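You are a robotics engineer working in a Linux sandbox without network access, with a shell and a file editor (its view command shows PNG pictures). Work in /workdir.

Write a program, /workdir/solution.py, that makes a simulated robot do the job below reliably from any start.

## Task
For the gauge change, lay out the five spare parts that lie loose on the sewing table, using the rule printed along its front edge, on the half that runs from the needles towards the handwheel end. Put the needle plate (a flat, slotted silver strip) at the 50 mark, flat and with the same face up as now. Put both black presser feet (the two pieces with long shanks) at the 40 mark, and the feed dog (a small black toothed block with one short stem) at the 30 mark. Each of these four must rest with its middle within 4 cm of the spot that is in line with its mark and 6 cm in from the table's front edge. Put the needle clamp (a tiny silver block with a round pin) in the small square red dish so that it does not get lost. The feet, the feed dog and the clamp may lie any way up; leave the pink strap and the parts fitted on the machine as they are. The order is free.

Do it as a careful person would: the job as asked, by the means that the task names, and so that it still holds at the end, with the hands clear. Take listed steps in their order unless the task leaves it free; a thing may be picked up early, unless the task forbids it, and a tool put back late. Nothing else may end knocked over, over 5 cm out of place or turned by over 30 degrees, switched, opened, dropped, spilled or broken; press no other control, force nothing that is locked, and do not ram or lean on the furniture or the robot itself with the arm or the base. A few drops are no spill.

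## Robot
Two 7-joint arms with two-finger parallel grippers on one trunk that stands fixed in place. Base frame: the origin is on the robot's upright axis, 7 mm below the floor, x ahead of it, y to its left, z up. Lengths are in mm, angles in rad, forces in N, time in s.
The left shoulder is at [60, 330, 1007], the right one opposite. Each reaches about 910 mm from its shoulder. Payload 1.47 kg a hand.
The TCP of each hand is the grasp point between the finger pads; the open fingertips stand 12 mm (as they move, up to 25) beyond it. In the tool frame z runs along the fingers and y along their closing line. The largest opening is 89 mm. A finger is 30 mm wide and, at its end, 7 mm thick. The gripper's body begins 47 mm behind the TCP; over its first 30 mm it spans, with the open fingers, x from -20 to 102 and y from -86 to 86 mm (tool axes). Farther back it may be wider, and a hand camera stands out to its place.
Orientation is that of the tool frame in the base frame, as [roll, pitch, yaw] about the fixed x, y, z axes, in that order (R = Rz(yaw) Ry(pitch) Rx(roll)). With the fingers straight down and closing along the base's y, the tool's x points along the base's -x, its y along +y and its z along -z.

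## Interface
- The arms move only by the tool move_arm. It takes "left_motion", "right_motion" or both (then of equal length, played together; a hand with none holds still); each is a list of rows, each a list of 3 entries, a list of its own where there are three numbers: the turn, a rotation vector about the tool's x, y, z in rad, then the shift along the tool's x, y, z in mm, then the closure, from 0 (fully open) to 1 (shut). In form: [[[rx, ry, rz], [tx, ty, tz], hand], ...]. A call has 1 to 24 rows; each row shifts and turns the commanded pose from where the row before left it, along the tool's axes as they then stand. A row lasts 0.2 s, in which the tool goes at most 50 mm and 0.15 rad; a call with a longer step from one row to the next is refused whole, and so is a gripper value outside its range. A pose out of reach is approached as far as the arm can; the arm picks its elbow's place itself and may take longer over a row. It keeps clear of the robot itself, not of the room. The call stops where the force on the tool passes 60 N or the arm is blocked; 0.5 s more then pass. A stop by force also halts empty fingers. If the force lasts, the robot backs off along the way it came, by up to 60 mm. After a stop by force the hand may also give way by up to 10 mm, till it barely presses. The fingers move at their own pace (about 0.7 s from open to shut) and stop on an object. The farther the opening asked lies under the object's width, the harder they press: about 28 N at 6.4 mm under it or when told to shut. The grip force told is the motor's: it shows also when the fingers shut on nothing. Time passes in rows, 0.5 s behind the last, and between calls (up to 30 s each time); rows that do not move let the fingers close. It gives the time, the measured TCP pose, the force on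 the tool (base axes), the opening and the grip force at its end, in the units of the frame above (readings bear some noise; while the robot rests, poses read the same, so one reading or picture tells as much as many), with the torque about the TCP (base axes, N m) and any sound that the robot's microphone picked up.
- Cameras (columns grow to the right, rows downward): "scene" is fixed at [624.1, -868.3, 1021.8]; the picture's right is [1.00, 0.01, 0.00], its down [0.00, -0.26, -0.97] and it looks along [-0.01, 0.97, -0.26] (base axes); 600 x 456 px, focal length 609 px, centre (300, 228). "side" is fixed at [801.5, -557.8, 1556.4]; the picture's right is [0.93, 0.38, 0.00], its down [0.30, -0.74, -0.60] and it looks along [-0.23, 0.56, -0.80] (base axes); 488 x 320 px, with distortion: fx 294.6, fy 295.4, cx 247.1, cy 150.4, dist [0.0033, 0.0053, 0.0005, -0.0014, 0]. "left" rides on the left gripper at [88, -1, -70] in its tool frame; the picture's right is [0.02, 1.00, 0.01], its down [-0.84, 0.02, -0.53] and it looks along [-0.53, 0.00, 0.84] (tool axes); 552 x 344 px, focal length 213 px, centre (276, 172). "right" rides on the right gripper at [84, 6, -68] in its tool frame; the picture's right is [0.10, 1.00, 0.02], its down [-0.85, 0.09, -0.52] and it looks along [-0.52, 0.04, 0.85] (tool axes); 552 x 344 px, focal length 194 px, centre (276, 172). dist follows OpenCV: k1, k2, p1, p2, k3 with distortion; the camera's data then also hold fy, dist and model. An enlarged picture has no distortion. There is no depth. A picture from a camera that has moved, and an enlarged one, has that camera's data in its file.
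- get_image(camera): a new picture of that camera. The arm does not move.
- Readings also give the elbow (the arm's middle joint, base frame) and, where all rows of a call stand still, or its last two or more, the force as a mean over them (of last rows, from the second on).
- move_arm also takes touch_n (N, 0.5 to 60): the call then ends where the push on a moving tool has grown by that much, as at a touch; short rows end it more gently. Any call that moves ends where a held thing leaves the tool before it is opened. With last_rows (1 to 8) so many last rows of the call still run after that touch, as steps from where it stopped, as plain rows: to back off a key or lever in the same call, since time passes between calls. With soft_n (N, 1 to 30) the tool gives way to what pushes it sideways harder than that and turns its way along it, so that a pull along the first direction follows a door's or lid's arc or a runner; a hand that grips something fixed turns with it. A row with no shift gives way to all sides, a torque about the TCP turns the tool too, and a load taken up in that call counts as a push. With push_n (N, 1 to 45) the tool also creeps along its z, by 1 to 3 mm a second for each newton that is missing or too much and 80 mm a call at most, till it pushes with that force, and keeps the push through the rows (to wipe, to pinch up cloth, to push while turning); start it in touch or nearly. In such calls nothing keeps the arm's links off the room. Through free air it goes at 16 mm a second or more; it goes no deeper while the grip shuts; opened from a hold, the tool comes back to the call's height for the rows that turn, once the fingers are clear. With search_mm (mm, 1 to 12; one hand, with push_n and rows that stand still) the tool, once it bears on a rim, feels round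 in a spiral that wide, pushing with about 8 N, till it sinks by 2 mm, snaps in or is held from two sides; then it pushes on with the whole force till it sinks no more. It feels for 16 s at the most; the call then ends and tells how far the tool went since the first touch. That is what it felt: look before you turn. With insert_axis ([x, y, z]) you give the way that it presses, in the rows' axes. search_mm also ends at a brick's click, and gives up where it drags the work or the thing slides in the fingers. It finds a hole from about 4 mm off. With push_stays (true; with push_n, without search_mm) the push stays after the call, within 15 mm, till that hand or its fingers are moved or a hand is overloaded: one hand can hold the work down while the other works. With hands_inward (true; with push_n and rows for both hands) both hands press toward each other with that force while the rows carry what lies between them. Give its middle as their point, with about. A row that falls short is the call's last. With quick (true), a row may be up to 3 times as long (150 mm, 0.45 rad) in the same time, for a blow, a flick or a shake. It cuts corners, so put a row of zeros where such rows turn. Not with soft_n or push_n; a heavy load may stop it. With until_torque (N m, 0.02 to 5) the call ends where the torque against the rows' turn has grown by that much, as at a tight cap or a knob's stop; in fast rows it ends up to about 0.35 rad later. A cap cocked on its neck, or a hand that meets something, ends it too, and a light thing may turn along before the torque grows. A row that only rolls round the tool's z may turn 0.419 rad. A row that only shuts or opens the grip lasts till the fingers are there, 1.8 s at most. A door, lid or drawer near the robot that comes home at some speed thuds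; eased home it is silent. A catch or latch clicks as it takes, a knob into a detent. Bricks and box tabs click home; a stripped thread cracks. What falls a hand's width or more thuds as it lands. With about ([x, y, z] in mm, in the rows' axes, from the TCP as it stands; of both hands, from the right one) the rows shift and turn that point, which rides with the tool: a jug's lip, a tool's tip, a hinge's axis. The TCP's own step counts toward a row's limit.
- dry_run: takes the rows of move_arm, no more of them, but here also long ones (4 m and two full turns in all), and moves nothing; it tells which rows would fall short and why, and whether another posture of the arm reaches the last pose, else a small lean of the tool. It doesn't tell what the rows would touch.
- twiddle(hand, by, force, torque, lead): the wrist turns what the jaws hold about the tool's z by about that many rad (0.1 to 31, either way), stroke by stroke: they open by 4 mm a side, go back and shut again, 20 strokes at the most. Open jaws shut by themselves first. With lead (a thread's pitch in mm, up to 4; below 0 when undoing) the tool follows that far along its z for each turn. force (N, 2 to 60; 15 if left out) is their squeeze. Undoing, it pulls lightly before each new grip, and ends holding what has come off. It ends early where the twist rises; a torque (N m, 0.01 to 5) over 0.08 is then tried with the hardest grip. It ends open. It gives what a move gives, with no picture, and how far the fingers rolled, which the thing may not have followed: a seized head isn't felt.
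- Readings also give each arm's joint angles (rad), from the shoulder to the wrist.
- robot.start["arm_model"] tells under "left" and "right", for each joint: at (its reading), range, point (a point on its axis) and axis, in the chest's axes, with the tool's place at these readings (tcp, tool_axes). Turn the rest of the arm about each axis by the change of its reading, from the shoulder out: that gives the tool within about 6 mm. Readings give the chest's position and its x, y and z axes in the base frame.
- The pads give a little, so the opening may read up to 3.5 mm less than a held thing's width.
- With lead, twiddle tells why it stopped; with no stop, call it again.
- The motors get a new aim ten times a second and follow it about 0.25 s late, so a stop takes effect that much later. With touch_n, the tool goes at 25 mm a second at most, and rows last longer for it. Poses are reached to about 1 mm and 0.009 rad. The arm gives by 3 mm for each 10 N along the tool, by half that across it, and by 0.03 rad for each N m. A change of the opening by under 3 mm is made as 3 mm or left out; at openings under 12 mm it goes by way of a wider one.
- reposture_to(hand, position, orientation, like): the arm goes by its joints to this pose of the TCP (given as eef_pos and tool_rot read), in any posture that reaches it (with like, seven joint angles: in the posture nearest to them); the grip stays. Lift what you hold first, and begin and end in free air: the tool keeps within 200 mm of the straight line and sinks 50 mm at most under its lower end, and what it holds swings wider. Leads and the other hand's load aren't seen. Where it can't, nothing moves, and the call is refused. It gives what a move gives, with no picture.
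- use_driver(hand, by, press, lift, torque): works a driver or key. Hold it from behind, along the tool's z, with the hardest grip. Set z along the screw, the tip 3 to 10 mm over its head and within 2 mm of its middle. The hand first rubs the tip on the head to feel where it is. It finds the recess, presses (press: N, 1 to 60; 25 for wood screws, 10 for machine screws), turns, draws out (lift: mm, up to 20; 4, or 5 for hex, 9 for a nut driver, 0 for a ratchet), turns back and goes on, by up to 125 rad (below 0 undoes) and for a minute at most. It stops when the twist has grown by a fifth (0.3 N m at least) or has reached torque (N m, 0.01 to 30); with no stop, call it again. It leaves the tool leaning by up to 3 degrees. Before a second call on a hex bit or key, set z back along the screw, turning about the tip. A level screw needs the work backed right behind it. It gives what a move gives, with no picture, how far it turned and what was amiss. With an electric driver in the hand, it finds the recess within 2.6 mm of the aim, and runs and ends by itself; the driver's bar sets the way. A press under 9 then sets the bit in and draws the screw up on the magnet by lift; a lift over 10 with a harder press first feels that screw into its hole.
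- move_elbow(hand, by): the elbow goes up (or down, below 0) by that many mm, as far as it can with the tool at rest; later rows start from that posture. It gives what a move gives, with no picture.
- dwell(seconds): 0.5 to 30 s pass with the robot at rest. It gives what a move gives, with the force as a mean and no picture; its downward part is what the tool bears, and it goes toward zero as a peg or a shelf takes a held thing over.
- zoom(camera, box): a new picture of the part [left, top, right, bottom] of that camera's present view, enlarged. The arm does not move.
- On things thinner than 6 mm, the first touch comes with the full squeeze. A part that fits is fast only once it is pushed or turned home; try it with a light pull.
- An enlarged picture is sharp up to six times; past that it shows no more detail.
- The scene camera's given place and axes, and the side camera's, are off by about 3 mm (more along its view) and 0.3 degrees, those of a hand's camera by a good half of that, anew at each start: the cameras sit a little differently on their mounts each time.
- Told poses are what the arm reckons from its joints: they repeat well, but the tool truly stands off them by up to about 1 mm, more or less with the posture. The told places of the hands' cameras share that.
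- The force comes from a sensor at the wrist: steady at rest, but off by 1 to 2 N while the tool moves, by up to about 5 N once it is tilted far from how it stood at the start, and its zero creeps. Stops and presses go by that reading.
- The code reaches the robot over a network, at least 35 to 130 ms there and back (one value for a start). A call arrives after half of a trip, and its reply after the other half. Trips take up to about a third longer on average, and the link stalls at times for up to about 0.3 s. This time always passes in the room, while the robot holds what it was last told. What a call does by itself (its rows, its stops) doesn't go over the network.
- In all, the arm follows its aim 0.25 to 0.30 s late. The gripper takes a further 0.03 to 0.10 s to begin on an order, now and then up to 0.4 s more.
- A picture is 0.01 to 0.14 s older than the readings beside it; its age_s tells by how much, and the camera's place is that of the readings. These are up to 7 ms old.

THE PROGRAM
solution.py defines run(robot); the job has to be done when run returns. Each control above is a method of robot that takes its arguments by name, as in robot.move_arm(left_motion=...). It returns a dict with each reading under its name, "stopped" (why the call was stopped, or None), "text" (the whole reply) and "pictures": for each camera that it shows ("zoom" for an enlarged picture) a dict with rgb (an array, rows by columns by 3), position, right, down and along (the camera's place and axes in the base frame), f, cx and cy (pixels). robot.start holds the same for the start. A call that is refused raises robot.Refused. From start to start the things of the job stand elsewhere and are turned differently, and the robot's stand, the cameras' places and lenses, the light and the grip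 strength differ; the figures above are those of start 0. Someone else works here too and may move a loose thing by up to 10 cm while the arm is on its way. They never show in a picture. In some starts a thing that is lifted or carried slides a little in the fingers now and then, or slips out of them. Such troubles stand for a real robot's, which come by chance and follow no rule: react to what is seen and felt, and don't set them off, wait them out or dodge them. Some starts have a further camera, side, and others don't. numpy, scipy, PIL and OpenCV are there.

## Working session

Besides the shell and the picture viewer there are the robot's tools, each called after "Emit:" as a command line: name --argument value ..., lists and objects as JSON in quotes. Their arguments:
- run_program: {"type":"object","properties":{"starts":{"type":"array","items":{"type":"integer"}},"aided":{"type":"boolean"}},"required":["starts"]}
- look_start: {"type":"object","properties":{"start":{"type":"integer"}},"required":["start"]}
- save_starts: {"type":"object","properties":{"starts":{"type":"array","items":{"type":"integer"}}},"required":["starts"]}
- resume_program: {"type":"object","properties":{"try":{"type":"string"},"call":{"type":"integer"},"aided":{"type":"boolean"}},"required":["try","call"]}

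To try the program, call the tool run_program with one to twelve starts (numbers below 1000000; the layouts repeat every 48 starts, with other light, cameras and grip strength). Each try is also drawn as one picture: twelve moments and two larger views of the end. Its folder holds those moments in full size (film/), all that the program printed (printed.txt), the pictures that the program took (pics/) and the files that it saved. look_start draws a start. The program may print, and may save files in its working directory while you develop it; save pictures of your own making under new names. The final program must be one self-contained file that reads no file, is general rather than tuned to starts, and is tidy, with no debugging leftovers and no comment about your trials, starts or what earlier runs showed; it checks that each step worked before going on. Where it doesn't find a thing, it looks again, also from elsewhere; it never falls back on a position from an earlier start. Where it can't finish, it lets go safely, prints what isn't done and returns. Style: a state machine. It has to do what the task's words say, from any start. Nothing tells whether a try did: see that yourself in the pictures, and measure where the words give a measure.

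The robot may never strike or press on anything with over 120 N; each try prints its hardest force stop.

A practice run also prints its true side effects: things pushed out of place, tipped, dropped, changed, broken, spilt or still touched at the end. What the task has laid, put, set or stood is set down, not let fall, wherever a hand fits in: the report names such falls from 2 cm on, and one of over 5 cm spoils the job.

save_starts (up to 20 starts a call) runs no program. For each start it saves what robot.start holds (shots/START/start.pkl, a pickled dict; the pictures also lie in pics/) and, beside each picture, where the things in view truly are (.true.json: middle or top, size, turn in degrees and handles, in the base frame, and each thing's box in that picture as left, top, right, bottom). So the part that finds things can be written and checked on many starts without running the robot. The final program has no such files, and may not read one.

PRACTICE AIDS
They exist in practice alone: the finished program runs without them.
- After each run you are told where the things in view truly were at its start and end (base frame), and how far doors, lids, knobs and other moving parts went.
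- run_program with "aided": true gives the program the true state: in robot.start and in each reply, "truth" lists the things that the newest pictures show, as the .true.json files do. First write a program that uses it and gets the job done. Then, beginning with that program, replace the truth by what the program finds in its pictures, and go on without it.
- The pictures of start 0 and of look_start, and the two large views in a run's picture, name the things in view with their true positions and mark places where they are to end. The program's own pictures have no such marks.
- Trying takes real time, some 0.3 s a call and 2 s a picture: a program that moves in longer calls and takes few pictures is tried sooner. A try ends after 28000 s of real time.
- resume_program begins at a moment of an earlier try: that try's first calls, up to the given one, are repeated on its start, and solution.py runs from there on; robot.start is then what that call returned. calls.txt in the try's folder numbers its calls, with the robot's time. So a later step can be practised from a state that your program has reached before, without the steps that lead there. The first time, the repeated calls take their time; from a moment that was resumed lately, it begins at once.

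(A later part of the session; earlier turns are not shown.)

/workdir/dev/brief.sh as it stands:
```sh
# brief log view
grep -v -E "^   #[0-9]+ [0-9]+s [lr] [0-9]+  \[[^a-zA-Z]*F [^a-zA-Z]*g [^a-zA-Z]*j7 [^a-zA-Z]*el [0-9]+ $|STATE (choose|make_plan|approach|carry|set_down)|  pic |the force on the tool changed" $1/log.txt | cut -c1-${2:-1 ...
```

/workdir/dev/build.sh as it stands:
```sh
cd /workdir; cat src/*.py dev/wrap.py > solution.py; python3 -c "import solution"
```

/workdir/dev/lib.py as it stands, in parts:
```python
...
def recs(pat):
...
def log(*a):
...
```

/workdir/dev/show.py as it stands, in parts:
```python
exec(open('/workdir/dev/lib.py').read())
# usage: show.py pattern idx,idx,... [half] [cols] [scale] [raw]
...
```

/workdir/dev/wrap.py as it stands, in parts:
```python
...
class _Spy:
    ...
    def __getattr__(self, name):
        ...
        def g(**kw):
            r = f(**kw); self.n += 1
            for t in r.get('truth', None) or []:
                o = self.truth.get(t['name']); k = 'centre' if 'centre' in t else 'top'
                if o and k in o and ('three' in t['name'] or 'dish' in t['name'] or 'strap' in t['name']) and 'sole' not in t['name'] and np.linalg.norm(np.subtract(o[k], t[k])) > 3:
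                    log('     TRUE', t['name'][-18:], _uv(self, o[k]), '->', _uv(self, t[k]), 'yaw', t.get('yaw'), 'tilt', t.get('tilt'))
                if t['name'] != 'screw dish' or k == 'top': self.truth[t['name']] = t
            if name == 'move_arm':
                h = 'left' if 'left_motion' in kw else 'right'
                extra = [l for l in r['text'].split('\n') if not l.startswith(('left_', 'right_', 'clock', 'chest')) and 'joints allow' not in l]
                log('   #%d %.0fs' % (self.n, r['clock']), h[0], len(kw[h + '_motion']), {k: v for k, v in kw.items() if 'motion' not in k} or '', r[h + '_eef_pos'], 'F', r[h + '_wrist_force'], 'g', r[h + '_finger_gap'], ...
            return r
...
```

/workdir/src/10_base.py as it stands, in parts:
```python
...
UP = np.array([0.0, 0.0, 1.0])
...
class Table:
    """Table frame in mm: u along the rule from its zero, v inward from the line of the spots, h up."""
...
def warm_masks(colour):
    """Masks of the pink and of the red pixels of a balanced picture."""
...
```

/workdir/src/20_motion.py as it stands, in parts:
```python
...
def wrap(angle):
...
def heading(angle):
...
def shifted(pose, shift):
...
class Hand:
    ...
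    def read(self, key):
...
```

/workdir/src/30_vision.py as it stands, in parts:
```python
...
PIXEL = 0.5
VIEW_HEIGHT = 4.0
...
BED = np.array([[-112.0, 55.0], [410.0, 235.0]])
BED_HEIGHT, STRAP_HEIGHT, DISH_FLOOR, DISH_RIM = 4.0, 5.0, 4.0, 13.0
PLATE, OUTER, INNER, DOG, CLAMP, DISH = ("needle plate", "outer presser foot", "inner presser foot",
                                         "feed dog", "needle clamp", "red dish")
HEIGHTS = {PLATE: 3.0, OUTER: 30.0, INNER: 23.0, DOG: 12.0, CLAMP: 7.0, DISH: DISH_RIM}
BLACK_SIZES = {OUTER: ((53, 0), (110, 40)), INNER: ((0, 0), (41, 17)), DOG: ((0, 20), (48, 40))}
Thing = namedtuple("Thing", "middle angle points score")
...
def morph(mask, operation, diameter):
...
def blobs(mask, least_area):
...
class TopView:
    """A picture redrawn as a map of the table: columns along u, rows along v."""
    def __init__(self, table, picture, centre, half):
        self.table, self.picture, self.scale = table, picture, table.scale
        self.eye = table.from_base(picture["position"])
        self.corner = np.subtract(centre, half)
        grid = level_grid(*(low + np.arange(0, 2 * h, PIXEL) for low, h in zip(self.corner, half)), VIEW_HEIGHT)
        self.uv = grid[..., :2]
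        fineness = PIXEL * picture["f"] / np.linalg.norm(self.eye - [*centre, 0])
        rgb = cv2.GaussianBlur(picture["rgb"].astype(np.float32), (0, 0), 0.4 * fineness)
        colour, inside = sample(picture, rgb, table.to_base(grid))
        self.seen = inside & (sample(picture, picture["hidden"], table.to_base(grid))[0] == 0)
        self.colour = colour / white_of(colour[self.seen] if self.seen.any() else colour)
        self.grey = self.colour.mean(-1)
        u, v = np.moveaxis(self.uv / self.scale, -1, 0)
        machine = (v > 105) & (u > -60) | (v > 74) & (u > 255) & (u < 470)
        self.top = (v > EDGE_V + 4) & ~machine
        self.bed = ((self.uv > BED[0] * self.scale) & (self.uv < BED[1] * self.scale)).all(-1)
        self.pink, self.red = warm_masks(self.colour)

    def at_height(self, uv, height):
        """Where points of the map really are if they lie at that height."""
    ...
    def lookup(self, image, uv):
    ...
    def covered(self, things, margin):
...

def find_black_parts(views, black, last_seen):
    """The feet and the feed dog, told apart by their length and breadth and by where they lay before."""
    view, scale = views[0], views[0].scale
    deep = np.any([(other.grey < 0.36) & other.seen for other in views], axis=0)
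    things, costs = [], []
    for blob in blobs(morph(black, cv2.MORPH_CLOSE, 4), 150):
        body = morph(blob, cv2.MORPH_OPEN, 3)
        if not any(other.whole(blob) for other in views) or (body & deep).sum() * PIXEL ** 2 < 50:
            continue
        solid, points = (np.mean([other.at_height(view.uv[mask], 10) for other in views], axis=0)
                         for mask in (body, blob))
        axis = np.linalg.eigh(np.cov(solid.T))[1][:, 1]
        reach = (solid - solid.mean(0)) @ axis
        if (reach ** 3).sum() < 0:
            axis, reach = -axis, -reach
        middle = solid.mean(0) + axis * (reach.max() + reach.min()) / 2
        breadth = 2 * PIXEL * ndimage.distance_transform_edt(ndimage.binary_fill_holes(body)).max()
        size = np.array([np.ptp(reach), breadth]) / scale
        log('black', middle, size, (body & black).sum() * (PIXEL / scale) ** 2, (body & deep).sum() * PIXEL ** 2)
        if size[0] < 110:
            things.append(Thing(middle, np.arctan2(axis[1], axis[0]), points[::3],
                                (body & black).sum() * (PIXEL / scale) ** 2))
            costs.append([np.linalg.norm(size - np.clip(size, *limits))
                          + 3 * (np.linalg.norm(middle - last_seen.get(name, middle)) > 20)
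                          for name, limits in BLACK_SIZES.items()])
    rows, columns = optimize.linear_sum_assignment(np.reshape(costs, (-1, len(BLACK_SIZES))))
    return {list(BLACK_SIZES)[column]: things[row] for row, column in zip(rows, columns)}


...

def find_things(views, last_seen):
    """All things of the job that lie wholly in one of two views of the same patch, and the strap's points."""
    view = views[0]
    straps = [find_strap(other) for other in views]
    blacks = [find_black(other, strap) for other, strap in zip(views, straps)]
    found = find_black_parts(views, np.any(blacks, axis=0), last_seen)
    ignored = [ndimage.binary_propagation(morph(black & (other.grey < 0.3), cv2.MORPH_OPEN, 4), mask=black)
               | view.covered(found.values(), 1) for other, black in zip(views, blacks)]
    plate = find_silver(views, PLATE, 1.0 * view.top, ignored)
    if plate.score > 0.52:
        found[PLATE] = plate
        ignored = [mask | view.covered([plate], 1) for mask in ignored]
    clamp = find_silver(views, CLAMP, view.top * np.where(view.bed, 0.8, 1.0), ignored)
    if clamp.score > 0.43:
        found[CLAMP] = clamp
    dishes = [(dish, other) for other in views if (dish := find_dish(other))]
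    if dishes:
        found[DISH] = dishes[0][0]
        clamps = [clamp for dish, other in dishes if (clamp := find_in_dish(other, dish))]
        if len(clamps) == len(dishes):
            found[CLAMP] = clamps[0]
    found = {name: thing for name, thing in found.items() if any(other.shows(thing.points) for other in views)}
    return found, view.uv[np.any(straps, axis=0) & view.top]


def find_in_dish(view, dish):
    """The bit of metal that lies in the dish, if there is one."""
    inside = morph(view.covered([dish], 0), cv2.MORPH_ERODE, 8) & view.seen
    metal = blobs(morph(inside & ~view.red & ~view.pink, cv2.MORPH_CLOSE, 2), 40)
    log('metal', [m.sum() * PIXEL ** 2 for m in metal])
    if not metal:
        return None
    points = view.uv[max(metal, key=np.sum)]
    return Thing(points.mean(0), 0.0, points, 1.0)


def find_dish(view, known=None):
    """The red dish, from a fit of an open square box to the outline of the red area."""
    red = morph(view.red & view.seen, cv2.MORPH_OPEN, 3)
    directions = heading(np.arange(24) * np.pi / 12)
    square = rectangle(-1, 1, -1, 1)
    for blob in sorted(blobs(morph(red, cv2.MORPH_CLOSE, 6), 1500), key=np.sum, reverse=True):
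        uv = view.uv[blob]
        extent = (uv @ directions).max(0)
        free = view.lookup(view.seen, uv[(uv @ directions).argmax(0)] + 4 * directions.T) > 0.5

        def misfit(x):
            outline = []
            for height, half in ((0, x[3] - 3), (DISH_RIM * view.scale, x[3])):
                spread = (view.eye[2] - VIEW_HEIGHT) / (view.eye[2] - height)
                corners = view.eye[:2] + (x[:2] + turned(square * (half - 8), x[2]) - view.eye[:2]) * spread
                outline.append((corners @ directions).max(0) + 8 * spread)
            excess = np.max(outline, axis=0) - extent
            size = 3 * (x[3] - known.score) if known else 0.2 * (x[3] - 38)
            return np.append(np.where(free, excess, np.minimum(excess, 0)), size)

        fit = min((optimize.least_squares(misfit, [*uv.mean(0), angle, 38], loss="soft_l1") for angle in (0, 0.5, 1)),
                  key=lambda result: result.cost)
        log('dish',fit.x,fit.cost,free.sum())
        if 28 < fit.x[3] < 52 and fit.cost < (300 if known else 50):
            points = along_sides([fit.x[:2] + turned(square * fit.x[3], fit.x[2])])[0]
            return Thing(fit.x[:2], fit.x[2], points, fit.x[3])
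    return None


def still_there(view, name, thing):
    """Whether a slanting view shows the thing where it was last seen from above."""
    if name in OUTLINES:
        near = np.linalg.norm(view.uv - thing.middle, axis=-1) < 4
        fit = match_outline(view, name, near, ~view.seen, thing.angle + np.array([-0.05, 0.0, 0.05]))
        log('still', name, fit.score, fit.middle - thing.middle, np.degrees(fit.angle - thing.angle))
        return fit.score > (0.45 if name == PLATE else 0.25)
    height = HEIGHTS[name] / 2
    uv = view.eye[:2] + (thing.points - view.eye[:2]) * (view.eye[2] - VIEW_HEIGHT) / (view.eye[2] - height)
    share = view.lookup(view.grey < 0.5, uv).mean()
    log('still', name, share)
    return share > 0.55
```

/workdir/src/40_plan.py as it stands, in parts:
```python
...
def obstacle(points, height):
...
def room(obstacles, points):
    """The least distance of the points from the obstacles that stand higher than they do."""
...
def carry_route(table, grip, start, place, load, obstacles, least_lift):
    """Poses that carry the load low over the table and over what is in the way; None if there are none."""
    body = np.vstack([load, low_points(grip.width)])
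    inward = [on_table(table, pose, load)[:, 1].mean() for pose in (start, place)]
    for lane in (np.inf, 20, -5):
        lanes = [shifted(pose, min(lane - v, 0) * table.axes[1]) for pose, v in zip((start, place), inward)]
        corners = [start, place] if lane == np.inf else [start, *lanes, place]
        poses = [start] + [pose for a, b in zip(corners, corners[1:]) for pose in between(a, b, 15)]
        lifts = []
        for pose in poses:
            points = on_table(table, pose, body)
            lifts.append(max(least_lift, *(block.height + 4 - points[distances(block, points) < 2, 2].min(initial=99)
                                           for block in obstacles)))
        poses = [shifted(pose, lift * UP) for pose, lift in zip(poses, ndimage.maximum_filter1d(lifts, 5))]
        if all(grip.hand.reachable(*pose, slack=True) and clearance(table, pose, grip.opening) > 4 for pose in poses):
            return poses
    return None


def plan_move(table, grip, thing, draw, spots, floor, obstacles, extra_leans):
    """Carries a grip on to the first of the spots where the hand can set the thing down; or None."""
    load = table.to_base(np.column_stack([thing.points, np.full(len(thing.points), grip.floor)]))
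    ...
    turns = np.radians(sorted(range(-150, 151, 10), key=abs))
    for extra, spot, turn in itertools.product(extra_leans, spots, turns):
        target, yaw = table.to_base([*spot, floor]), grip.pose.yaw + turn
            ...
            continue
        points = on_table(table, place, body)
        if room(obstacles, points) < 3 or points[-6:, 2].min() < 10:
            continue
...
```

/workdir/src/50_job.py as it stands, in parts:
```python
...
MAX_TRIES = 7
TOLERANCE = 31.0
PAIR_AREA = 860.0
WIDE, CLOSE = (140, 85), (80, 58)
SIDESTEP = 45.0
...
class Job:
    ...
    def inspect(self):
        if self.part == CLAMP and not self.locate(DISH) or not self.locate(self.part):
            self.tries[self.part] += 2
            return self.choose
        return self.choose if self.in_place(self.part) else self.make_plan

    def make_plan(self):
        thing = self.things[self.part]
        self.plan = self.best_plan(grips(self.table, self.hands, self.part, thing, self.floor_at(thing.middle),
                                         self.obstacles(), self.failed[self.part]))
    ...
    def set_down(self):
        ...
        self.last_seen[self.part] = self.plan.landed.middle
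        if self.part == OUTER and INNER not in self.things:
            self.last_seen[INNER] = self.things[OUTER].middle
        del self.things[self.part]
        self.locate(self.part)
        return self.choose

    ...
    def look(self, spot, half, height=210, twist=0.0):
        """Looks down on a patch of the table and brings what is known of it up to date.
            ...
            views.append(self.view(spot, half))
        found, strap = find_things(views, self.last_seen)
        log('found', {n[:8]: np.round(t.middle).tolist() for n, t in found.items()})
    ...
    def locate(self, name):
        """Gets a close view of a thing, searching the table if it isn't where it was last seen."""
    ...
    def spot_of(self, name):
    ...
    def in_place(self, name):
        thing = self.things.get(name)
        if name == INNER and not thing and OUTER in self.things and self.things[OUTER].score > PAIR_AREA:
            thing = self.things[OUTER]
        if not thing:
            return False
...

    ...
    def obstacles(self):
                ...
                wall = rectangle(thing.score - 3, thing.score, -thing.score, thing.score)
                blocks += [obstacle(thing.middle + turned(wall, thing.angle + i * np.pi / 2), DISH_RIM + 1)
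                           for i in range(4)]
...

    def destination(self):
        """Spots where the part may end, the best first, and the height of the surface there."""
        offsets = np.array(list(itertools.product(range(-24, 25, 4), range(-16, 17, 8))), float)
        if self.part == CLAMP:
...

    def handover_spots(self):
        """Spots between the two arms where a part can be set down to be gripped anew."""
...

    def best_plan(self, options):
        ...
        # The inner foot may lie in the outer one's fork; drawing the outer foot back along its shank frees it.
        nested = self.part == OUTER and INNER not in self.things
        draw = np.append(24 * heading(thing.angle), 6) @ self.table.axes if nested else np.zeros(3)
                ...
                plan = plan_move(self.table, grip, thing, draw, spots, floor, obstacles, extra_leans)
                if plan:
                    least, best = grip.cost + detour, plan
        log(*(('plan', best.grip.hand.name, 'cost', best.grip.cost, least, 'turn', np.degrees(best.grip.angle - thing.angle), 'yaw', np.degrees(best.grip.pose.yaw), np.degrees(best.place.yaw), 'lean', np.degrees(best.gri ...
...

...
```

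```bash
cd /workdir && sh dev/brief.sh runs/009_start0 | grep -v "^scores" | head -64; echo; sh dev/brief.sh runs/009_start2 | grep -v "^scores" | head -90
```

```text
STATE find_table None
STATE read_rule None
rule [(100, 0), (200, 0), (400, 1), (500, 1), (400, 1), (500, 1), (600, 1)] [[-0.2  0.8 -1.3]
 [ 1.4  1.2  1.3]] 0.09 [714.7 124.2 724.5] -3.03 0.9419
STATE survey None
found {}
black [75.4 12.7] [43.5 24.6] 783.71 460.50
black [139.8  30.1] [57.9 29.7] 1251.23 1001.25
found {'feed dog': [75.0, 13.0], 'outer pr': [140.0, 30.0], 'needle p': [216.0, 9.0], 'needle c': [40.0, 42.0]}
STATE inspect needle plate
found {'needle p': [216.0, 9.0]}
plan right cost 0.56 0.56 turn 90.00 yaw 350.39 340.39 lean [ 3.9 -0.7] [ 3.8 -1.3] w 19.78 31.78 to [470.9   5.4] lift 8.00
still needle plate 0.71 [ 0.6 -0.9] 0.19
STATE grasp needle plate
touch 0.01 None
     TRUE ghths needle plate [216.   9.   1.] -> [217.   9.   8.] yaw 80.00 tilt 0
     TRUE ghths needle plate [217.   9.   8.] -> [471.   6.   9.] yaw 70.00 tilt 0
     TRUE ghths needle plate [471.   6.   9.] -> [471.   6.   1.] yaw 70.00 tilt 0
setdown 0.27
found {'needle p': [471.0, 7.0]}
STATE inspect outer presser foot
black [139.8  29.6] [58.2 29.7] 1324.50 1082.00
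found {'outer pr': [140.0, 30.0]}
plan right cost 0.84 0.84 turn 90.00 yaw 355.41 355.41 lean [12. -1.] [12. -1.] w 45.08 57.08 to [392.7   5.4] lift 14.00
still outer presser foot 0.62
STATE grasp outer presser foot
touch 0.65 0.01
     TRUE outer presser foot [136.  41.   7.] -> [137.  64.  18.] yaw -90.00 tilt 76
     TRUE inner presser foot [136.  20.  14.] -> [137.  24.   7.] yaw -88.00 tilt 101
     TRUE outer presser foot [137.  64.  18.] -> [390.  16.  14.] yaw -90.00 tilt 77
     TRUE outer presser foot [390.  16.  14.] -> [388.  16.   8.] yaw -87.00 tilt 76
setdown 1.94
black [387.4   4.6] [58.5 28. ] 1138.22 842.75
found {'outer pr': [387.0, 5.0]}
STATE inspect feed dog
black [72.9 12.5] [43.8 24.8] 764.26 548.00
black [135.8  23.6] [35.  15.9] 540.23 396.75
found {'feed dog': [73.0, 12.0], 'inner pr': [136.0, 24.0], 'needle c': [40.0, 42.0]}
plan right cost 1.12 1.12 turn 90.00 yaw 366.35 356.35 lean [15.9  1.8] [16. -1.] w 24.32 36.32 to [282.6   5.4] lift 25.69
still feed dog 0.86
STATE grasp feed dog
touch 0.75 0.01
     TRUE e eighths feed dog [72. 12.  3.] -> [72. 11. 15.] yaw -86.00 tilt 80
     TRUE e eighths feed dog [72. 11. 15.] -> [281.   5.   9.] yaw -94.00 tilt 80
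     TRUE e eighths feed dog [281.   5.   9.] -> [281.   5.   3.] yaw -92.00 tilt 80
setdown 1.76
black [282.3   5.6] [43.9 25.5] 776.10 549.50
found {'feed dog': [282.0, 6.0]}
STATE inspect inner presser foot
black [137.4  23.8] [34.3 15.9] 507.26 389.50
found {'inner pr': [137.0, 24.0]}
plan right cost 0.56 6.56 turn 90.00 yaw 363.08 363.08 lean [8.  0.4] [8.  0.4] w 16.76 28.76 to [113.   0.] lift 8.00
still inner presser foot 0.37
STATE inspect inner presser foot
black [137.5  23.6] [34.5 17. ] 516.84 381.25
found {'inner pr': [138.0, 24.0]}
plan right cost 0.56 6.56 turn 90.00 yaw 362.20 362.20 lean [8.  0.3] [8.  0.3] w 16.58 28.58 to [113.   0.] lift 8.00
still inner presser foot 0.34
STATE inspect inner presser foot
black [137.3  23.8] [34.2 15.9] 518.81 397.75
found {'inner pr': [137.0, 24.0]}
plan right cost 0.56 6.56 turn 90.00 yaw 363.01 363.01 lean [8.  0.4] [8.  0.4] w 16.26 28.26 to [113.   0.] lift 8.00
still inner presser foot 0.34
STATE inspect inner presser foot

STATE find_table None
STATE read_rule None
rule [(100, 0), (300, 0), (300, 1), (400, 1), (500, 1), (500, 1), (600, 1)] [[ 1.1 -2.2 -1.3]
 [ 5.4  0.1  0.8]] 0.28 [664.5 123.9 724.5] -1.58 0.9591
STATE survey None
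found {}
black [78.6 13.4] [43.4 25.8] 825.41 497.50
black [144.7  30.6] [58.2 33.1] 1359.47 1072.00
found {'feed dog': [79.0, 13.0], 'outer pr': [145.0, 31.0], 'needle p': [210.0, -41.0], 'needle c': [43.0, 43.0]}
STATE inspect needle plate
found {'needle p': [210.0, -41.0]}
plan right cost 0.00 0.00 turn 90.00 yaw 261.38 261.38 lean [-0. -0.] [0. 0.] w 20.14 32.14 to [479.5   4.4] lift 8.00
still needle plate 0.63 [-1.  0.] -0.25
STATE grasp needle plate
touch 0.27 None
     TRUE ghths needle plate [210. -41.   1.] -> [210. -40.   9.] yaw 172.00 tilt 1
     TRUE ghths needle plate [210. -40.   9.] -> [480.   3.   8.] yaw 171.00 tilt 0
     TRUE ghths needle plate [480.   3.   8.] -> [479.   5.   1.] yaw 171.00 tilt 0
setdown 0.21
found {'needle p': [479.0, 4.0]}
STATE inspect outer presser foot
black [144.4  30.1] [58.7 34.4] 1481.50 1159.75
found {'outer pr': [144.0, 30.0]}
plan right cost 0.56 0.56 turn 90.00 yaw 354.77 354.77 lean [ 8.  -0.7] [ 8.  -0.7] w 45.54 57.54 to [399.6   4.4] lift 14.00
still outer presser foot 0.63
STATE grasp outer presser foot
touch 0.47 0.27
     TRUE outer presser foot [141.  41.   8.] -> [138.  40.   8.] yaw -82.00 tilt 76
     TRUE outer presser foot [138.  40.   8.] -> [139.  65.  19.] yaw -82.00 tilt 76
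     TRUE inner presser foot [140.  20.  14.] -> [141.  20.   7.] yaw -89.00 tilt 100
     TRUE outer presser foot [139.  65.  19.] -> [393.  14.  14.] yaw -83.00 tilt 76
     TRUE inner presser foot [141.  20.   7.] -> [179.   5.   7.] yaw -57.00 tilt 100
     TRUE outer presser foot [393.  14.  14.] -> [393.  15.   8.] yaw -82.00 tilt 76
setdown 2.03
black [394.9   4.5] [59.  29.4] 1282.01 962.75
found {'outer pr': [395.0, 4.0]}
STATE inspect feed dog
black [76.8 12.9] [43.9 25.8] 830.30 591.75
found {'feed dog': [77.0, 13.0], 'needle c': [43.0, 43.0]}
plan right cost 0.28 0.28 turn 90.00 yaw 367.56 357.56 lean [4.  0.5] [ 4.  -0.2] w 26.82 38.82 to [287.7   4.4] lift 8.00
still feed dog 0.84
STATE grasp feed dog
touch 0.20 0.27
   #74 152s r 2  [670.2, 44.4, 755.2] F [-0.6, -0.8, 1.9] g 21.20 0.00 j7 -2.87 el 1083 stopped in row 2 (right hand): the held thing left the tool; the commanded pose is now the measured on
     TRUE e eighths feed dog [69. 15.  4.] -> [69. 12.  4.] yaw -85.00 tilt 79
     TRUE inner presser foot [179.   5.   7.] -> [298.   4.   7.] yaw -71.00 tilt 100
     TRUE e eighths feed dog [69. 12.  4.] -> [279.   6.   8.] yaw 59.00 tilt 90
setdown 9.87
     TRUE inner presser foot [299.   3.   7.] -> [302.   2.   7.] yaw -72.00 tilt 100
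     TRUE e eighths feed dog [280.   5.   8.] -> [277.   5.   4.] yaw -96.00 tilt 80
black [292.9  -0.7] [55.9 26.1] 1535.32 1160.75
found {'outer pr': [293.0, -1.0]}
black [394.8   3.1] [58.9 19.8] 1143.13 899.50
black [292.6  -0.9] [55.4 25. ] 1457.04 1040.75
found {'outer pr': [395.0, 3.0], 'feed dog': [293.0, -1.0]}
black [292.6  -0.8] [55.2 25.8] 1510.31 1131.00
found {'outer pr': [293.0, -1.0]}
black [395.3   4.1] [57.6 21.1] 1155.09 826.50
black [295.4  -0.3] [55.1 27.1] 1559.23 954.00
found {'outer pr': [395.0, 4.0], 'feed dog': [295.0, -0.0], 'needle p': [478.0, 4.0]}
black [293.  -1.] [55.2 25.1] 1499.98 1126.75
found {'outer pr': [293.0, -1.0]}
found {'needle c': [42.0, 43.0]}
found {'needle c': [42.0, 42.0]}
STATE inspect outer presser foot
black [292.7  -0.9] [55.6 25.2] 1459.49 1072.75
found {'outer pr': [293.0, -1.0]}
plan right cost 4.52 4.52 turn 78.00 yaw 72.55 42.55 lean [ 4.8 15.3] [11.8 10.8] w 42.68 54.68 to [399.6   4.4] lift 14.00
still outer presser foot 0.56
STATE grasp outer presser foot
touch 1.02 0.27
     TRUE inner presser foot [304.  -8.   7.] -> [320.  -9.   7.] yaw -42.00 tilt 100
     TRUE e eighths feed dog [278.  10.   4.] -> [302.   8.  15.] yaw -86.00 tilt 79
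     TRUE outer presser foot [393.  15.   8.] -> [424.  12.   8.] yaw -107.00 tilt 76
     TRUE inner presser foot [320.  -9.   7.] -> [390.  -3.   7.] yaw -55.00 tilt 100
     TRUE e eighths feed dog [302.   8.  15.] -> [388.  23.  15.] yaw -118.00 tilt 80
setdown 14.06
     TRUE e eighths feed dog [389.  22.  15.] -> [387.  23.   8.] yaw -144.00 tilt 60
black [406.2   2.8] [81.1 28.6] 2560.76 2045.75
found {'outer pr': [406.0, 3.0]}
STATE inspect outer presser foot
black [405.9   3.3] [79.2 29.5] 2555.33 2047.50
found {'outer pr': [406.0, 3.0]}
plan right cost 3.68 3.68 turn 78.00 yaw 43.55 43.55 lean [17.4 16.5] [17.4 16.5] w 64.43 76.43 to [399.6   4.4] lift 14.00
still outer presser foot 0.65
STATE grasp outer presser foot
touch 1.68 0.27
   #154 313s r 2  [655.9, -291.6, 752.0] F [-0.4, 0.9, -0.4] g 48.10 4.60 j7 1.40 el 1154 stopped in row 1 (right hand): the held thing left the tool; the commanded pose is now the measured 
     TRUE outer presser foot [423.   4.   8.] -> [403.  17.  17.] yaw -94.00 tilt 82
     TRUE inner presser foot [394.  -1.   9.] -> [374.  12.  18.] yaw -50.00 tilt 96
```

```bash
cd /workdir && grep -n -A22 "STATE inspect needle clamp" runs/009_start2/log.txt | grep -v "   #" | cut -c1-170; grep -A60 "STATE inspect needle clamp" runs/009_start1/log.txt | grep -A30 "^plan" | cut -c1-190; tail -2 runs/009*/log.txt
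```

```text
668:STATE inspect needle clamp
671-  pic 134 look left [-249.4   67.1] (210, 150) eye [-296.1   68.1  302.4]
673-  pic 135 look left [-249.4   67.1] (210, 150) eye [-206.7   67.8  302. ]
674-scores plate 0.37 [-77.8 101.5] 0.37 [-79.  101.4]
675-scores clamp 0.36 [-49.2 -47.4] 0.28 [-52.4  52.9]
676-dish [-236.8  166.9    1.4   35.1] 2.28 24
677-dish [-236.3  167.1   -0.2   35.1] 4.35 24
678-metal []
679-metal []
680-found {'red dish': [-237.0, 167.0]}
682-  pic 136 look left [-236.8  166.9] (85, 85) eye [-193.3  167.6  201.7]
684-  pic 137 look left [-236.8  166.9] (85, 85) eye [-285.1  167.   202.2]
685-scores plate 0.36 [-213.   157.9] 0.33 [-229.7  193. ]
686-scores clamp 0.29 [-199.6  185.2] 0.27 [-213.1  138.1]
687-dish [-236.1  167.6   -0.2   35.3] 1.38 24
688-dish [-236.1  167.7    1.4   35.3] 1.31 24
689-metal [np.float64(967.0)]
690-metal [np.float64(43.75)]
--
735:STATE inspect needle clamp
737-SHORT [ 2.  -0.2 -3.4] -0.10 [-0.1 -0.5]
739-  pic 146 look left [-236.2  167.5] (85, 85) eye [-193.3  167.2  201.7]
741-  pic 147 look left [-236.2  167.5] (85, 85) eye [-283.6  166.9  202.9]
742-scores plate 0.37 [-232.6  189. ] 0.33 [-212.4  164.5]
743-scores clamp 0.29 [-208.6  137.9] 0.27 [-214.1  138.4]
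744-dish [-236.3  167.5   -0.2   35.3] 1.55 24
745-dish [-236.4  167.9   -0.2   35. ] 0.89 24
746-metal [np.float64(1120.25)]
747-metal [np.float64(42.5)]
748-found {'red dish': [-236.0, 167.0], 'needle c': [-218.0, 173.0]}
750-  pic 148 look left [-217.5  173.4] (85, 85) eye [-265.   173.6  201.1]
752-  pic 149 look left [-217.5  173.4] (85, 85) eye [-176.   113.3  201.8]
753-scores plate 0.38 [-231.   191.6] 0.34 [-212.6  163.8]
754-scores clamp 0.31 [-258.7  200.2] 0.26 [-214.3  137.6]
755-dish [-236.3  167.7   -0.2   35.1] 1.13 24
756-dish [-236.1  167.5   -0.2   35.4] 2.19 24
757-metal [np.float64(48.0)]
plan left cost 6.79 6.79 turn 65.00 yaw 37.15 37.15 lean [25.5 19.3] [25.5 19.3] w 18.79 26.79 to [-395.6   17.9] lift 19.00
STATE approach needle clamp
   #170 551s l 24  [702.8, 36.1, 839.8] F [-1.0, -0.3, -0.2] g 26.80 0.00 j7 -1.48 el 1161 
   #171 552s l 2  [702.7, 36.7, 840.9] F [-0.6, 0.3, 0.1] g 26.80 0.00 j7 -1.47 el 1163 
  pic 51 approach left [45.1 46.4] (45, 45) eye [125.8 -45.9  83. ]
still needle clamp 0.44 [-0.1 -4.1] 2.96
STATE grasp needle clamp
   #173 556s l 21 {'touch_n': 2.5} [703.4, 35.8, 798.2] F [-0.9, 0.1, 1.0] g 26.80 0.10 j7 -1.43 el 1144 stopped in row 16 (left hand): the force on the tool changed by as much as was asked;
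touch -0.45 -0.88
   #174 557s l 2  [703.4, 35.6, 798.3] F [-0.9, -0.2, 0.8] g 20.40 17.80 j7 -1.43 el 1144 
   #175 558s l 2  [703.3, 35.6, 798.3] F [-0.8, -0.2, 0.3] g 20.40 25.90 j7 -1.43 el 1144 
STATE carry needle clamp
     TRUE ghths needle clamp [46. 46.  2.] -> [45. 46. 16.] yaw -27.00 tilt 91
     TRUE  left needle screw [52. 38.  5.] -> [51. 39. 20.] yaw None tilt None
     TRUE right needle screw [55. 47.  5.] -> [54. 47. 20.] yaw None tilt None
   #176 560s l 8  [703.8, 36.7, 812.8] F [-0.7, -0.3, 0.2] g 20.40 26.00 j7 -1.45 el 1152 
     TRUE ghths needle clamp [45. 46. 16.] -> [-306.   21.   20.] yaw -26.00 tilt 91
     TRUE  left needle screw [51. 39. 20.] -> [-299.   14.   23.] yaw None tilt None
     TRUE right needle screw [54. 47. 20.] -> [-296.   23.   23.] yaw None tilt None
   #177 566s l 24  [697.7, 387.7, 816.2] F [-0.2, -0.2, 0.0] g 20.40 26.10 j7 -1.72 el 1228 
     TRUE ghths needle clamp [-306.   21.   20.] -> [-394.   17.   20.] yaw -26.00 tilt 91
     TRUE  left needle screw [-299.   14.   23.] -> [-388.    9.   24.] yaw None tilt None
     TRUE right needle screw [-296.   23.   23.] -> [-384.   17.   24.] yaw None tilt None
   #178 568s l 8  [697.3, 476.1, 816.6] F [-0.8, -0.2, -0.1] g 20.40 26.00 j7 -1.89 el 1223 
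STATE aim_at_dish needle clamp
  pic 52 aim_at_dish left [-395.6   17.9] (170, 170) eye [-312.8  -74.7   59. ]
dish [-391.4   10.9    0.2   35. ] 87.18 24
aim [ 4.2 -7. ]tail: option used in invalid context -- 2
```

```bash
cd /workdir && grep -A90 "STATE inspect needle clamp" runs/009_start1/log.txt | grep -A22 "^aim" | grep -v screw | cut -c1-150; python3 dev/show.py '009_start2' 136,137,148,149 50,50 4 1.2; cp /tmp/m.png /tmp/a.png;  python3 dev/show.py '009_start1' 52,53,54 50,50 4 1.2; python3 dev/mont.py /tmp/m.png 1 1 /tmp/a.png /tmp/m.png
```

```text
aim [ 4.2 -7. ]
STATE set_down needle clamp
     TRUE ghths needle clamp [-394.   17.   20.] -> [-396.   18.    6.] yaw -27.00 tilt 90
   #180 571s l 15 {'touch_n': 2.5} [699.9, 477.8, 802.5] F [-0.8, 0.0, 0.9] g 20.40 25.80 j7 -1.86 el 1215 stopped in row 10 (left hand): the force on
setdown -0.34
   #181 572s l 2  [699.1, 478.3, 802.2] F [-0.3, 0.2, 0.1] g 27.20 0.00 j7 -1.86 el 1215 
   #182 574s l 6  [698.7, 477.3, 844.3] F [-0.4, -0.1, 0.4] g 27.20 0.00 j7 -1.97 el 1233 
   #183 579s l 22  [645.1, 452.6, 878.6] F [-0.9, 0.3, 0.4] g 88.80 0.10 j7 -0.28 el 1267 
  pic 53 look left [-395.6   17.9] (85, 85) eye [-350.9   17.3  201.9]
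   #185 581s l 5  [648.9, 544.8, 878.6] F [-0.6, 0.4, 0.1] g 88.80 0.20 j7 -0.45 el 1254 
  pic 54 look left [-395.6   17.9] (85, 85) eye [-439.5   17.3  201.1]
scores plate 0.37 [-388.2   -1.8] 0.36 [-389.9   -3. ]
scores clamp 0.72 [-391.3   20.1] 0.70 [-394.    20.5]
dish [-393.    19.7    0.2   37.1] 1.72 24
dish [-393.    19.9    0.2   37.2] 1.52 24
metal [np.float64(150.75), np.float64(250.75)]
metal [np.float64(221.0)]
found {'needle c': [-390.0, 18.0], 'red dish': [-393.0, 20.0]}
STATE choose needle clamp
STATE verify needle clamp
```

View /tmp/m.png

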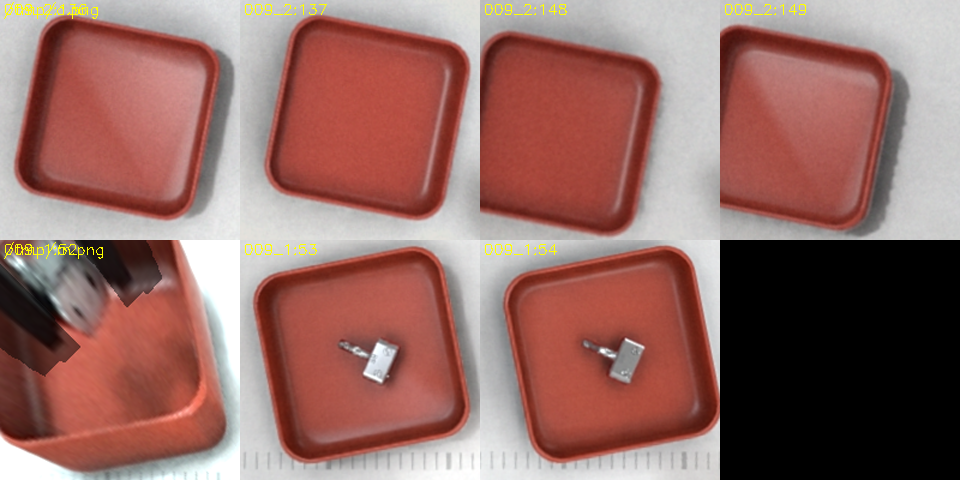

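```bash
cd /workdir && python3 - <<'E'
p='src/30_vision.py'; s=open(p).read()
a=s.index('def find_black_parts'); b=s.index("        body = morph(blob, cv2.MORPH_OPEN, 3)")
s=s[:a]+'''def split_known(view, blob, known):
    """Parts a blob in two where it shows a known part, unmoved, with something else against it."""
    for thing in known:
        inside = view.covered([thing], 2)
        rest = blobs(morph(blob & ~inside, cv2.MORPH_OPEN, 6), 220)
        if rest and view.lookup(blob, thing.points).mean() > 0.85:
            return [blob & inside, *rest]
    return [blob]


def find_black_parts(views, black, known, last_seen):
    """The feet and the feed dog, told apart by their length and breadth and by where they lay before."""
    view, scale = views[0], views[0].scale
    deep = np.any([(other.grey < 0.36) & other.seen for other in views], axis=0)
    known = [known[name] for name in BLACK_SIZES if name in known]
    things, costs = [], []
    for blob in sum((split_known(view, blob, known) for blob in blobs(morph(black, cv2.MORPH_CLOSE, 4), 150)), []):
'''+s[b:]
s=s.replace("def find_things(views, last_seen):","def find_things(views, known, last_seen):")
s=s.replace("np.any(blacks, axis=0), last_seen)","np.any(blacks, axis=0), known, last_seen)")
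a=s.index('    dishes = [(dish, other)'); b=s.index("    found = {name: thing for name, thing in found.items() if any(")
s=s[:a]+'''    dish = find_dish(views[0]) or find_dish(views[1])
    if dish:
        found[DISH] = dish
        metal = morph(view.covered([dish], 0), cv2.MORPH_ERODE, 8) & views[0].colourless & views[1].colourless
        log('metal', metal.sum() * PIXEL ** 2)
        for blob in blobs(morph(metal, cv2.MORPH_CLOSE, 2), 35):
            found[CLAMP] = Thing(view.uv[blob].mean(0), 0.0, view.uv[blob], 1.0)
'''+s[b:]
a=s.index('def find_in_dish'); b=s.index('def find_dish')
s=s[:a]+s[b:]
s=s.replace('''        self.pink, self.red = warm_masks(self.colour)
''','''        self.pink, self.red = warm_masks(self.colour)
        self.colourless = self.seen & (self.colour[..., 1] > 0.78 * self.colour[..., 0])
''')
s=s.replace("BLACK_SIZES = {OUTER: ((53, 0), (110, 40)), INNER: ((0, 0), (41, 17)), DOG: ((0, 20), (48, 40))}","BLACK_SIZES = {OUTER: ((55, 0), (110, 40)), INNER: ((0, 0), (38, 17)), DOG: ((40, 23), (47, 40))}")
a=s.index("    height = HEIGHTS[name] / 2\n")
s=s[:a]+'''    spreads = (view.eye[2] - VIEW_HEIGHT) / (view.eye[2] - np.array([2.0, 15.0]))
    outline = np.vstack([view.eye[:2] + (thing.points - view.eye[:2]) * spread for spread in spreads])
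    dark = view.covered([thing._replace(points=outline)], 0) & (view.grey < 0.55)
    share = dark.sum() * (PIXEL / view.scale) ** 2 / thing.score
    log('still', name, share)
    return share > 0.45
'''
open(p,'w').write(s)

p='src/40_plan.py'; s=open(p).read()
s=s.replace("def plan_move(table, grip, thing, draw, spots, floor, obstacles, extra_leans):","def plan_move(table, grip, thing, draw, goal, obstacles):")
s=s.replace("    for extra, spot, turn in itertools.product(extra_leans, spots, turns):","    spots, floor, least_room = goal\n    for extra, spot, turn in itertools.product((0.0, 0.1, 0.2, 0.3) if floor else (0.0,), spots, turns):")
s=s.replace("room(obstacles, points) < 3 or","room(obstacles, points) < least_room or")
s=s.replace("            return poses\n    return None","            return [shifted(start, 8 * UP)] + poses\n    return None")
open(p,'w').write(s)

p='src/50_job.py'; s=open(p).read()
s=s.replace("find_things(views, self.last_seen)","find_things(views, self.things, self.last_seen)")
s=s.replace("PAIR_AREA = 860.0\n","").replace("TOLERANCE = 31.0","TOLERANCE = 32.0")
s=s.replace('''        if name == INNER and not thing and OUTER in self.things and self.things[OUTER].score > PAIR_AREA:
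            thing = self.things[OUTER]
''','')
s=s.replace('''            self.tries[self.part] += 2
            return self.choose
        return self.choose if self.in_place''','''            self.tries[self.part] += 2
            if self.part != INNER or not self.locate(OUTER):
                return self.choose
            # An inner foot that is nowhere to be seen lies in the outer one; moving that again parts them.
            self.part = OUTER
            return self.make_plan
        return self.choose if self.in_place''')
a=s.index("        nested = self.part == OUTER"); b=s.index("                if plan:\n                    least, best")
s=s[:a]+'''        draw = np.zeros(3)
        if self.part == OUTER and INNER not in self.things:
            draw = np.append(24 * heading(thing.angle), 4) @ self.table.axes
            obstacles.append(obstacle(thing.points, HEIGHTS[INNER] * self.table.scale))
        spots, floor = self.destination()
        least, best = np.inf, None
        for detour, goal in ((0, (spots, floor, 3)), (4, (spots, floor, -2)), (8, (self.handover_spots(), 0.0, 6))):
            for grip in options[:40]:
                if grip.cost + detour >= least:
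                    break
                plan = plan_move(self.table, grip, thing, draw, goal, obstacles)
'''+s[b:]
a=s.index("        offsets = np.array(list(itertools.product(range(-24"); b=s.index("    def handover_spots")
s=s[:a]+'''        offsets = np.array(list(itertools.product(range(-26, 27, 4), (-12, -6, 0, 6))) + [(0, 0)], float)
        if self.part == CLAMP:
            offsets = sorted(offsets, key=np.linalg.norm) if DISH in self.things else []
            return [self.things[DISH].middle + offset * (0.5, 1) for offset in offsets], DISH_FLOOR
        wish = np.zeros(2)
        if self.part in (OUTER, INNER):
            # The feet share a mark: one goes to each side of it, the first with its bulkier side outward.
            thing, other = self.things[self.part], INNER if self.part == OUTER else OUTER
            side = thing.points[:, 0].min() + thing.points[:, 0].max() - 2 * thing.middle[0]
            if self.in_place(other):
                side = (self.spot_of(other) - self.things[other].middle)[0]
            wish = np.array([np.copysign(21, side), -2.0])
        offsets = sorted(offsets, key=lambda offset: np.linalg.norm(offset - wish))
        return [self.spot_of(self.part) + offset for offset in offsets], 0.0

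'''+s[b:]
s=s.replace('''        if self.part == OUTER and INNER not in self.things:
            self.last_seen[INNER] = self.things[OUTER].middle
        del self.things[self.part]
        self.locate(self.part)
''','''        source = self.things.pop(self.part).middle
        if self.part == OUTER and INNER not in self.things:
            self.last_seen[INNER] = source
            self.look(source, CLOSE)
        self.locate(self.part)
''')
open(p,'w').write(s)
E
sh dev/build.sh; cat > /tmp/t.py <<'E'
exec(open('/workdir/dev/lib.py').read())
src=open('/workdir/src/30_vision.py').read()
R=[r for r in recs('00[79]*') if r['tag']=='aim_at_dish']
for inset,rim in ((3,13),(0,13),(0,11),(0,10),(1,11)):
    exec(src[src.index('def find_dish'):src.index('def still_there')].replace('x[3] - 3','x[3] - %d'%inset)); DISH_RIM=rim
    for r in R:
        T=Table(*r['table']); v=TopView(T,r['pic'],r['uv'],r['half']); d=Thing(*r['things'][DISH])
        VERB=True; s=find_dish(v,d); print(inset,rim,r['run'],s.middle-d.middle)
E
python3 /tmp/t.py | paste - -
```

```text
      dish [-285.6   -3.9    0.7   32.5] 80.92 24	3 13 007_0:44 [ 0.7 -4.2]
      dish [-284.5   -3.4    0.8   32.7] 50.28 22	3 13 009_0:50 [ 1.6 -3.8]
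      dish [-391.4   10.9    0.2   35. ] 87.18 24	3 13 009_1:52 [ 4.2 -7. ]Traceback (most recent call last):
  File "/tmp/t.py", line 5, in <module>
    exec(src[src.index('def find_dish'):src.index('def still_there')].replace('x[3] - 3','x[3] - %d'%inset)); DISH_RIM=rim
    ~~~~^^^^^^^^^^^^^^^^^^^^^^^^^^^^^^^^^^^^^^^^^^^^^^^^^^^^^^^^^^^^^^^^^^^^^^^^^^^^^^^^^^^^^^^^^^^^^^^^^^^^
  File "<string>", line 18
    size = 3 * (x[3] - known.score) if known else 0.2 * (x[3] - 08)
                                                                ^
SyntaxError: leading zeros in decimal integer literals are not permitted; use an 0o prefix for octal integers
```

```bash
cd /workdir && sed -i "s/replace('x\[3\] - 3','x\[3\] - %d'%inset)/replace('x[3] - 3)','x[3] - %d)'%inset)/" /tmp/t.py && python3 /tmp/t.py | paste - -
```

```text
      dish [-285.6   -3.9    0.7   32.5] 80.92 24	3 13 007_0:44 [ 0.7 -4.2]
      dish [-284.5   -3.4    0.8   32.7] 50.28 22	3 13 009_0:50 [ 1.6 -3.8]
      dish [-391.4   10.9    0.2   35. ] 87.18 24	3 13 009_1:52 [ 4.2 -7. ]
      dish [-286.7   -2.1    0.8   31.6] 91.62 24	0 13 007_0:44 [-0.4 -2.5]
      dish [-286.2   -2.2    0.8   31.6] 58.08 22	0 13 009_0:50 [-0.1 -2.6]
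      dish [-393.2   13.     0.2   34.1] 105.04 24	0 13 009_1:52 [ 2.4 -4.9]
      dish [-287.8    0.5    0.8   32.9] 82.58 24	0 11 007_0:44 [-1.5  0.1]
      dish [-287.5   -0.6    0.8   32.8] 51.47 22	0 11 009_0:50 [-1.4 -1. ]
      dish [-395.4   15.4    1.8   36. ] 87.56 24	0 11 009_1:52 [ 0.2 -2.5]
      dish [-288.4    1.3    0.8   33.3] 79.76 24	0 10 007_0:44 [-2.1  0.9]
      dish [-288.2    0.1    0.8   33.3] 49.23 22	0 10 009_0:50 [-2.1 -0.3]
      dish [-396.5   16.5    0.2   36.8] 80.45 24	0 10 009_1:52 [-0.9 -1.4]
      dish [-287.6   -0.3    0.7   33.2] 79.93 24	1 11 007_0:44 [-1.3 -0.6]
      dish [-286.9   -0.9    0.8   33.2] 48.97 22	1 11 009_0:50 [-0.8 -1.3]
      dish [-394.9   14.7    0.2   36.3] 81.96 24	1 11 009_1:52 [ 0.7 -3.3]
```

```bash
cd /workdir && python3 - <<'E'
p='src/30_vision.py'; s=open(p).read()
s=s.replace("4.0, 5.0, 4.0, 13.0","4.0, 5.0, 4.0, 11.0")
s=s.replace("for height, half in ((0, x[3] - 3), (DISH_RIM * view.scale, x[3])):","for height in (0, DISH_RIM * view.scale):").replace("square * (half - 8)","square * (x[3] - 8)")
open(p,'w').write(s)
p='src/50_job.py'; s=open(p).read()
s=s.replace("DISH_RIM + 1)","DISH_RIM + 3)")
open(p,'w').write(s)
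p='dev/wrap.py'; s=open(p).read()
s=s.replace("'sole' not in t['name']","'sole' not in t['name'] and 'needle screw' not in t['name']")
open(p,'w').write(s)
E
sh dev/build.sh
```

```text
(no output)
```

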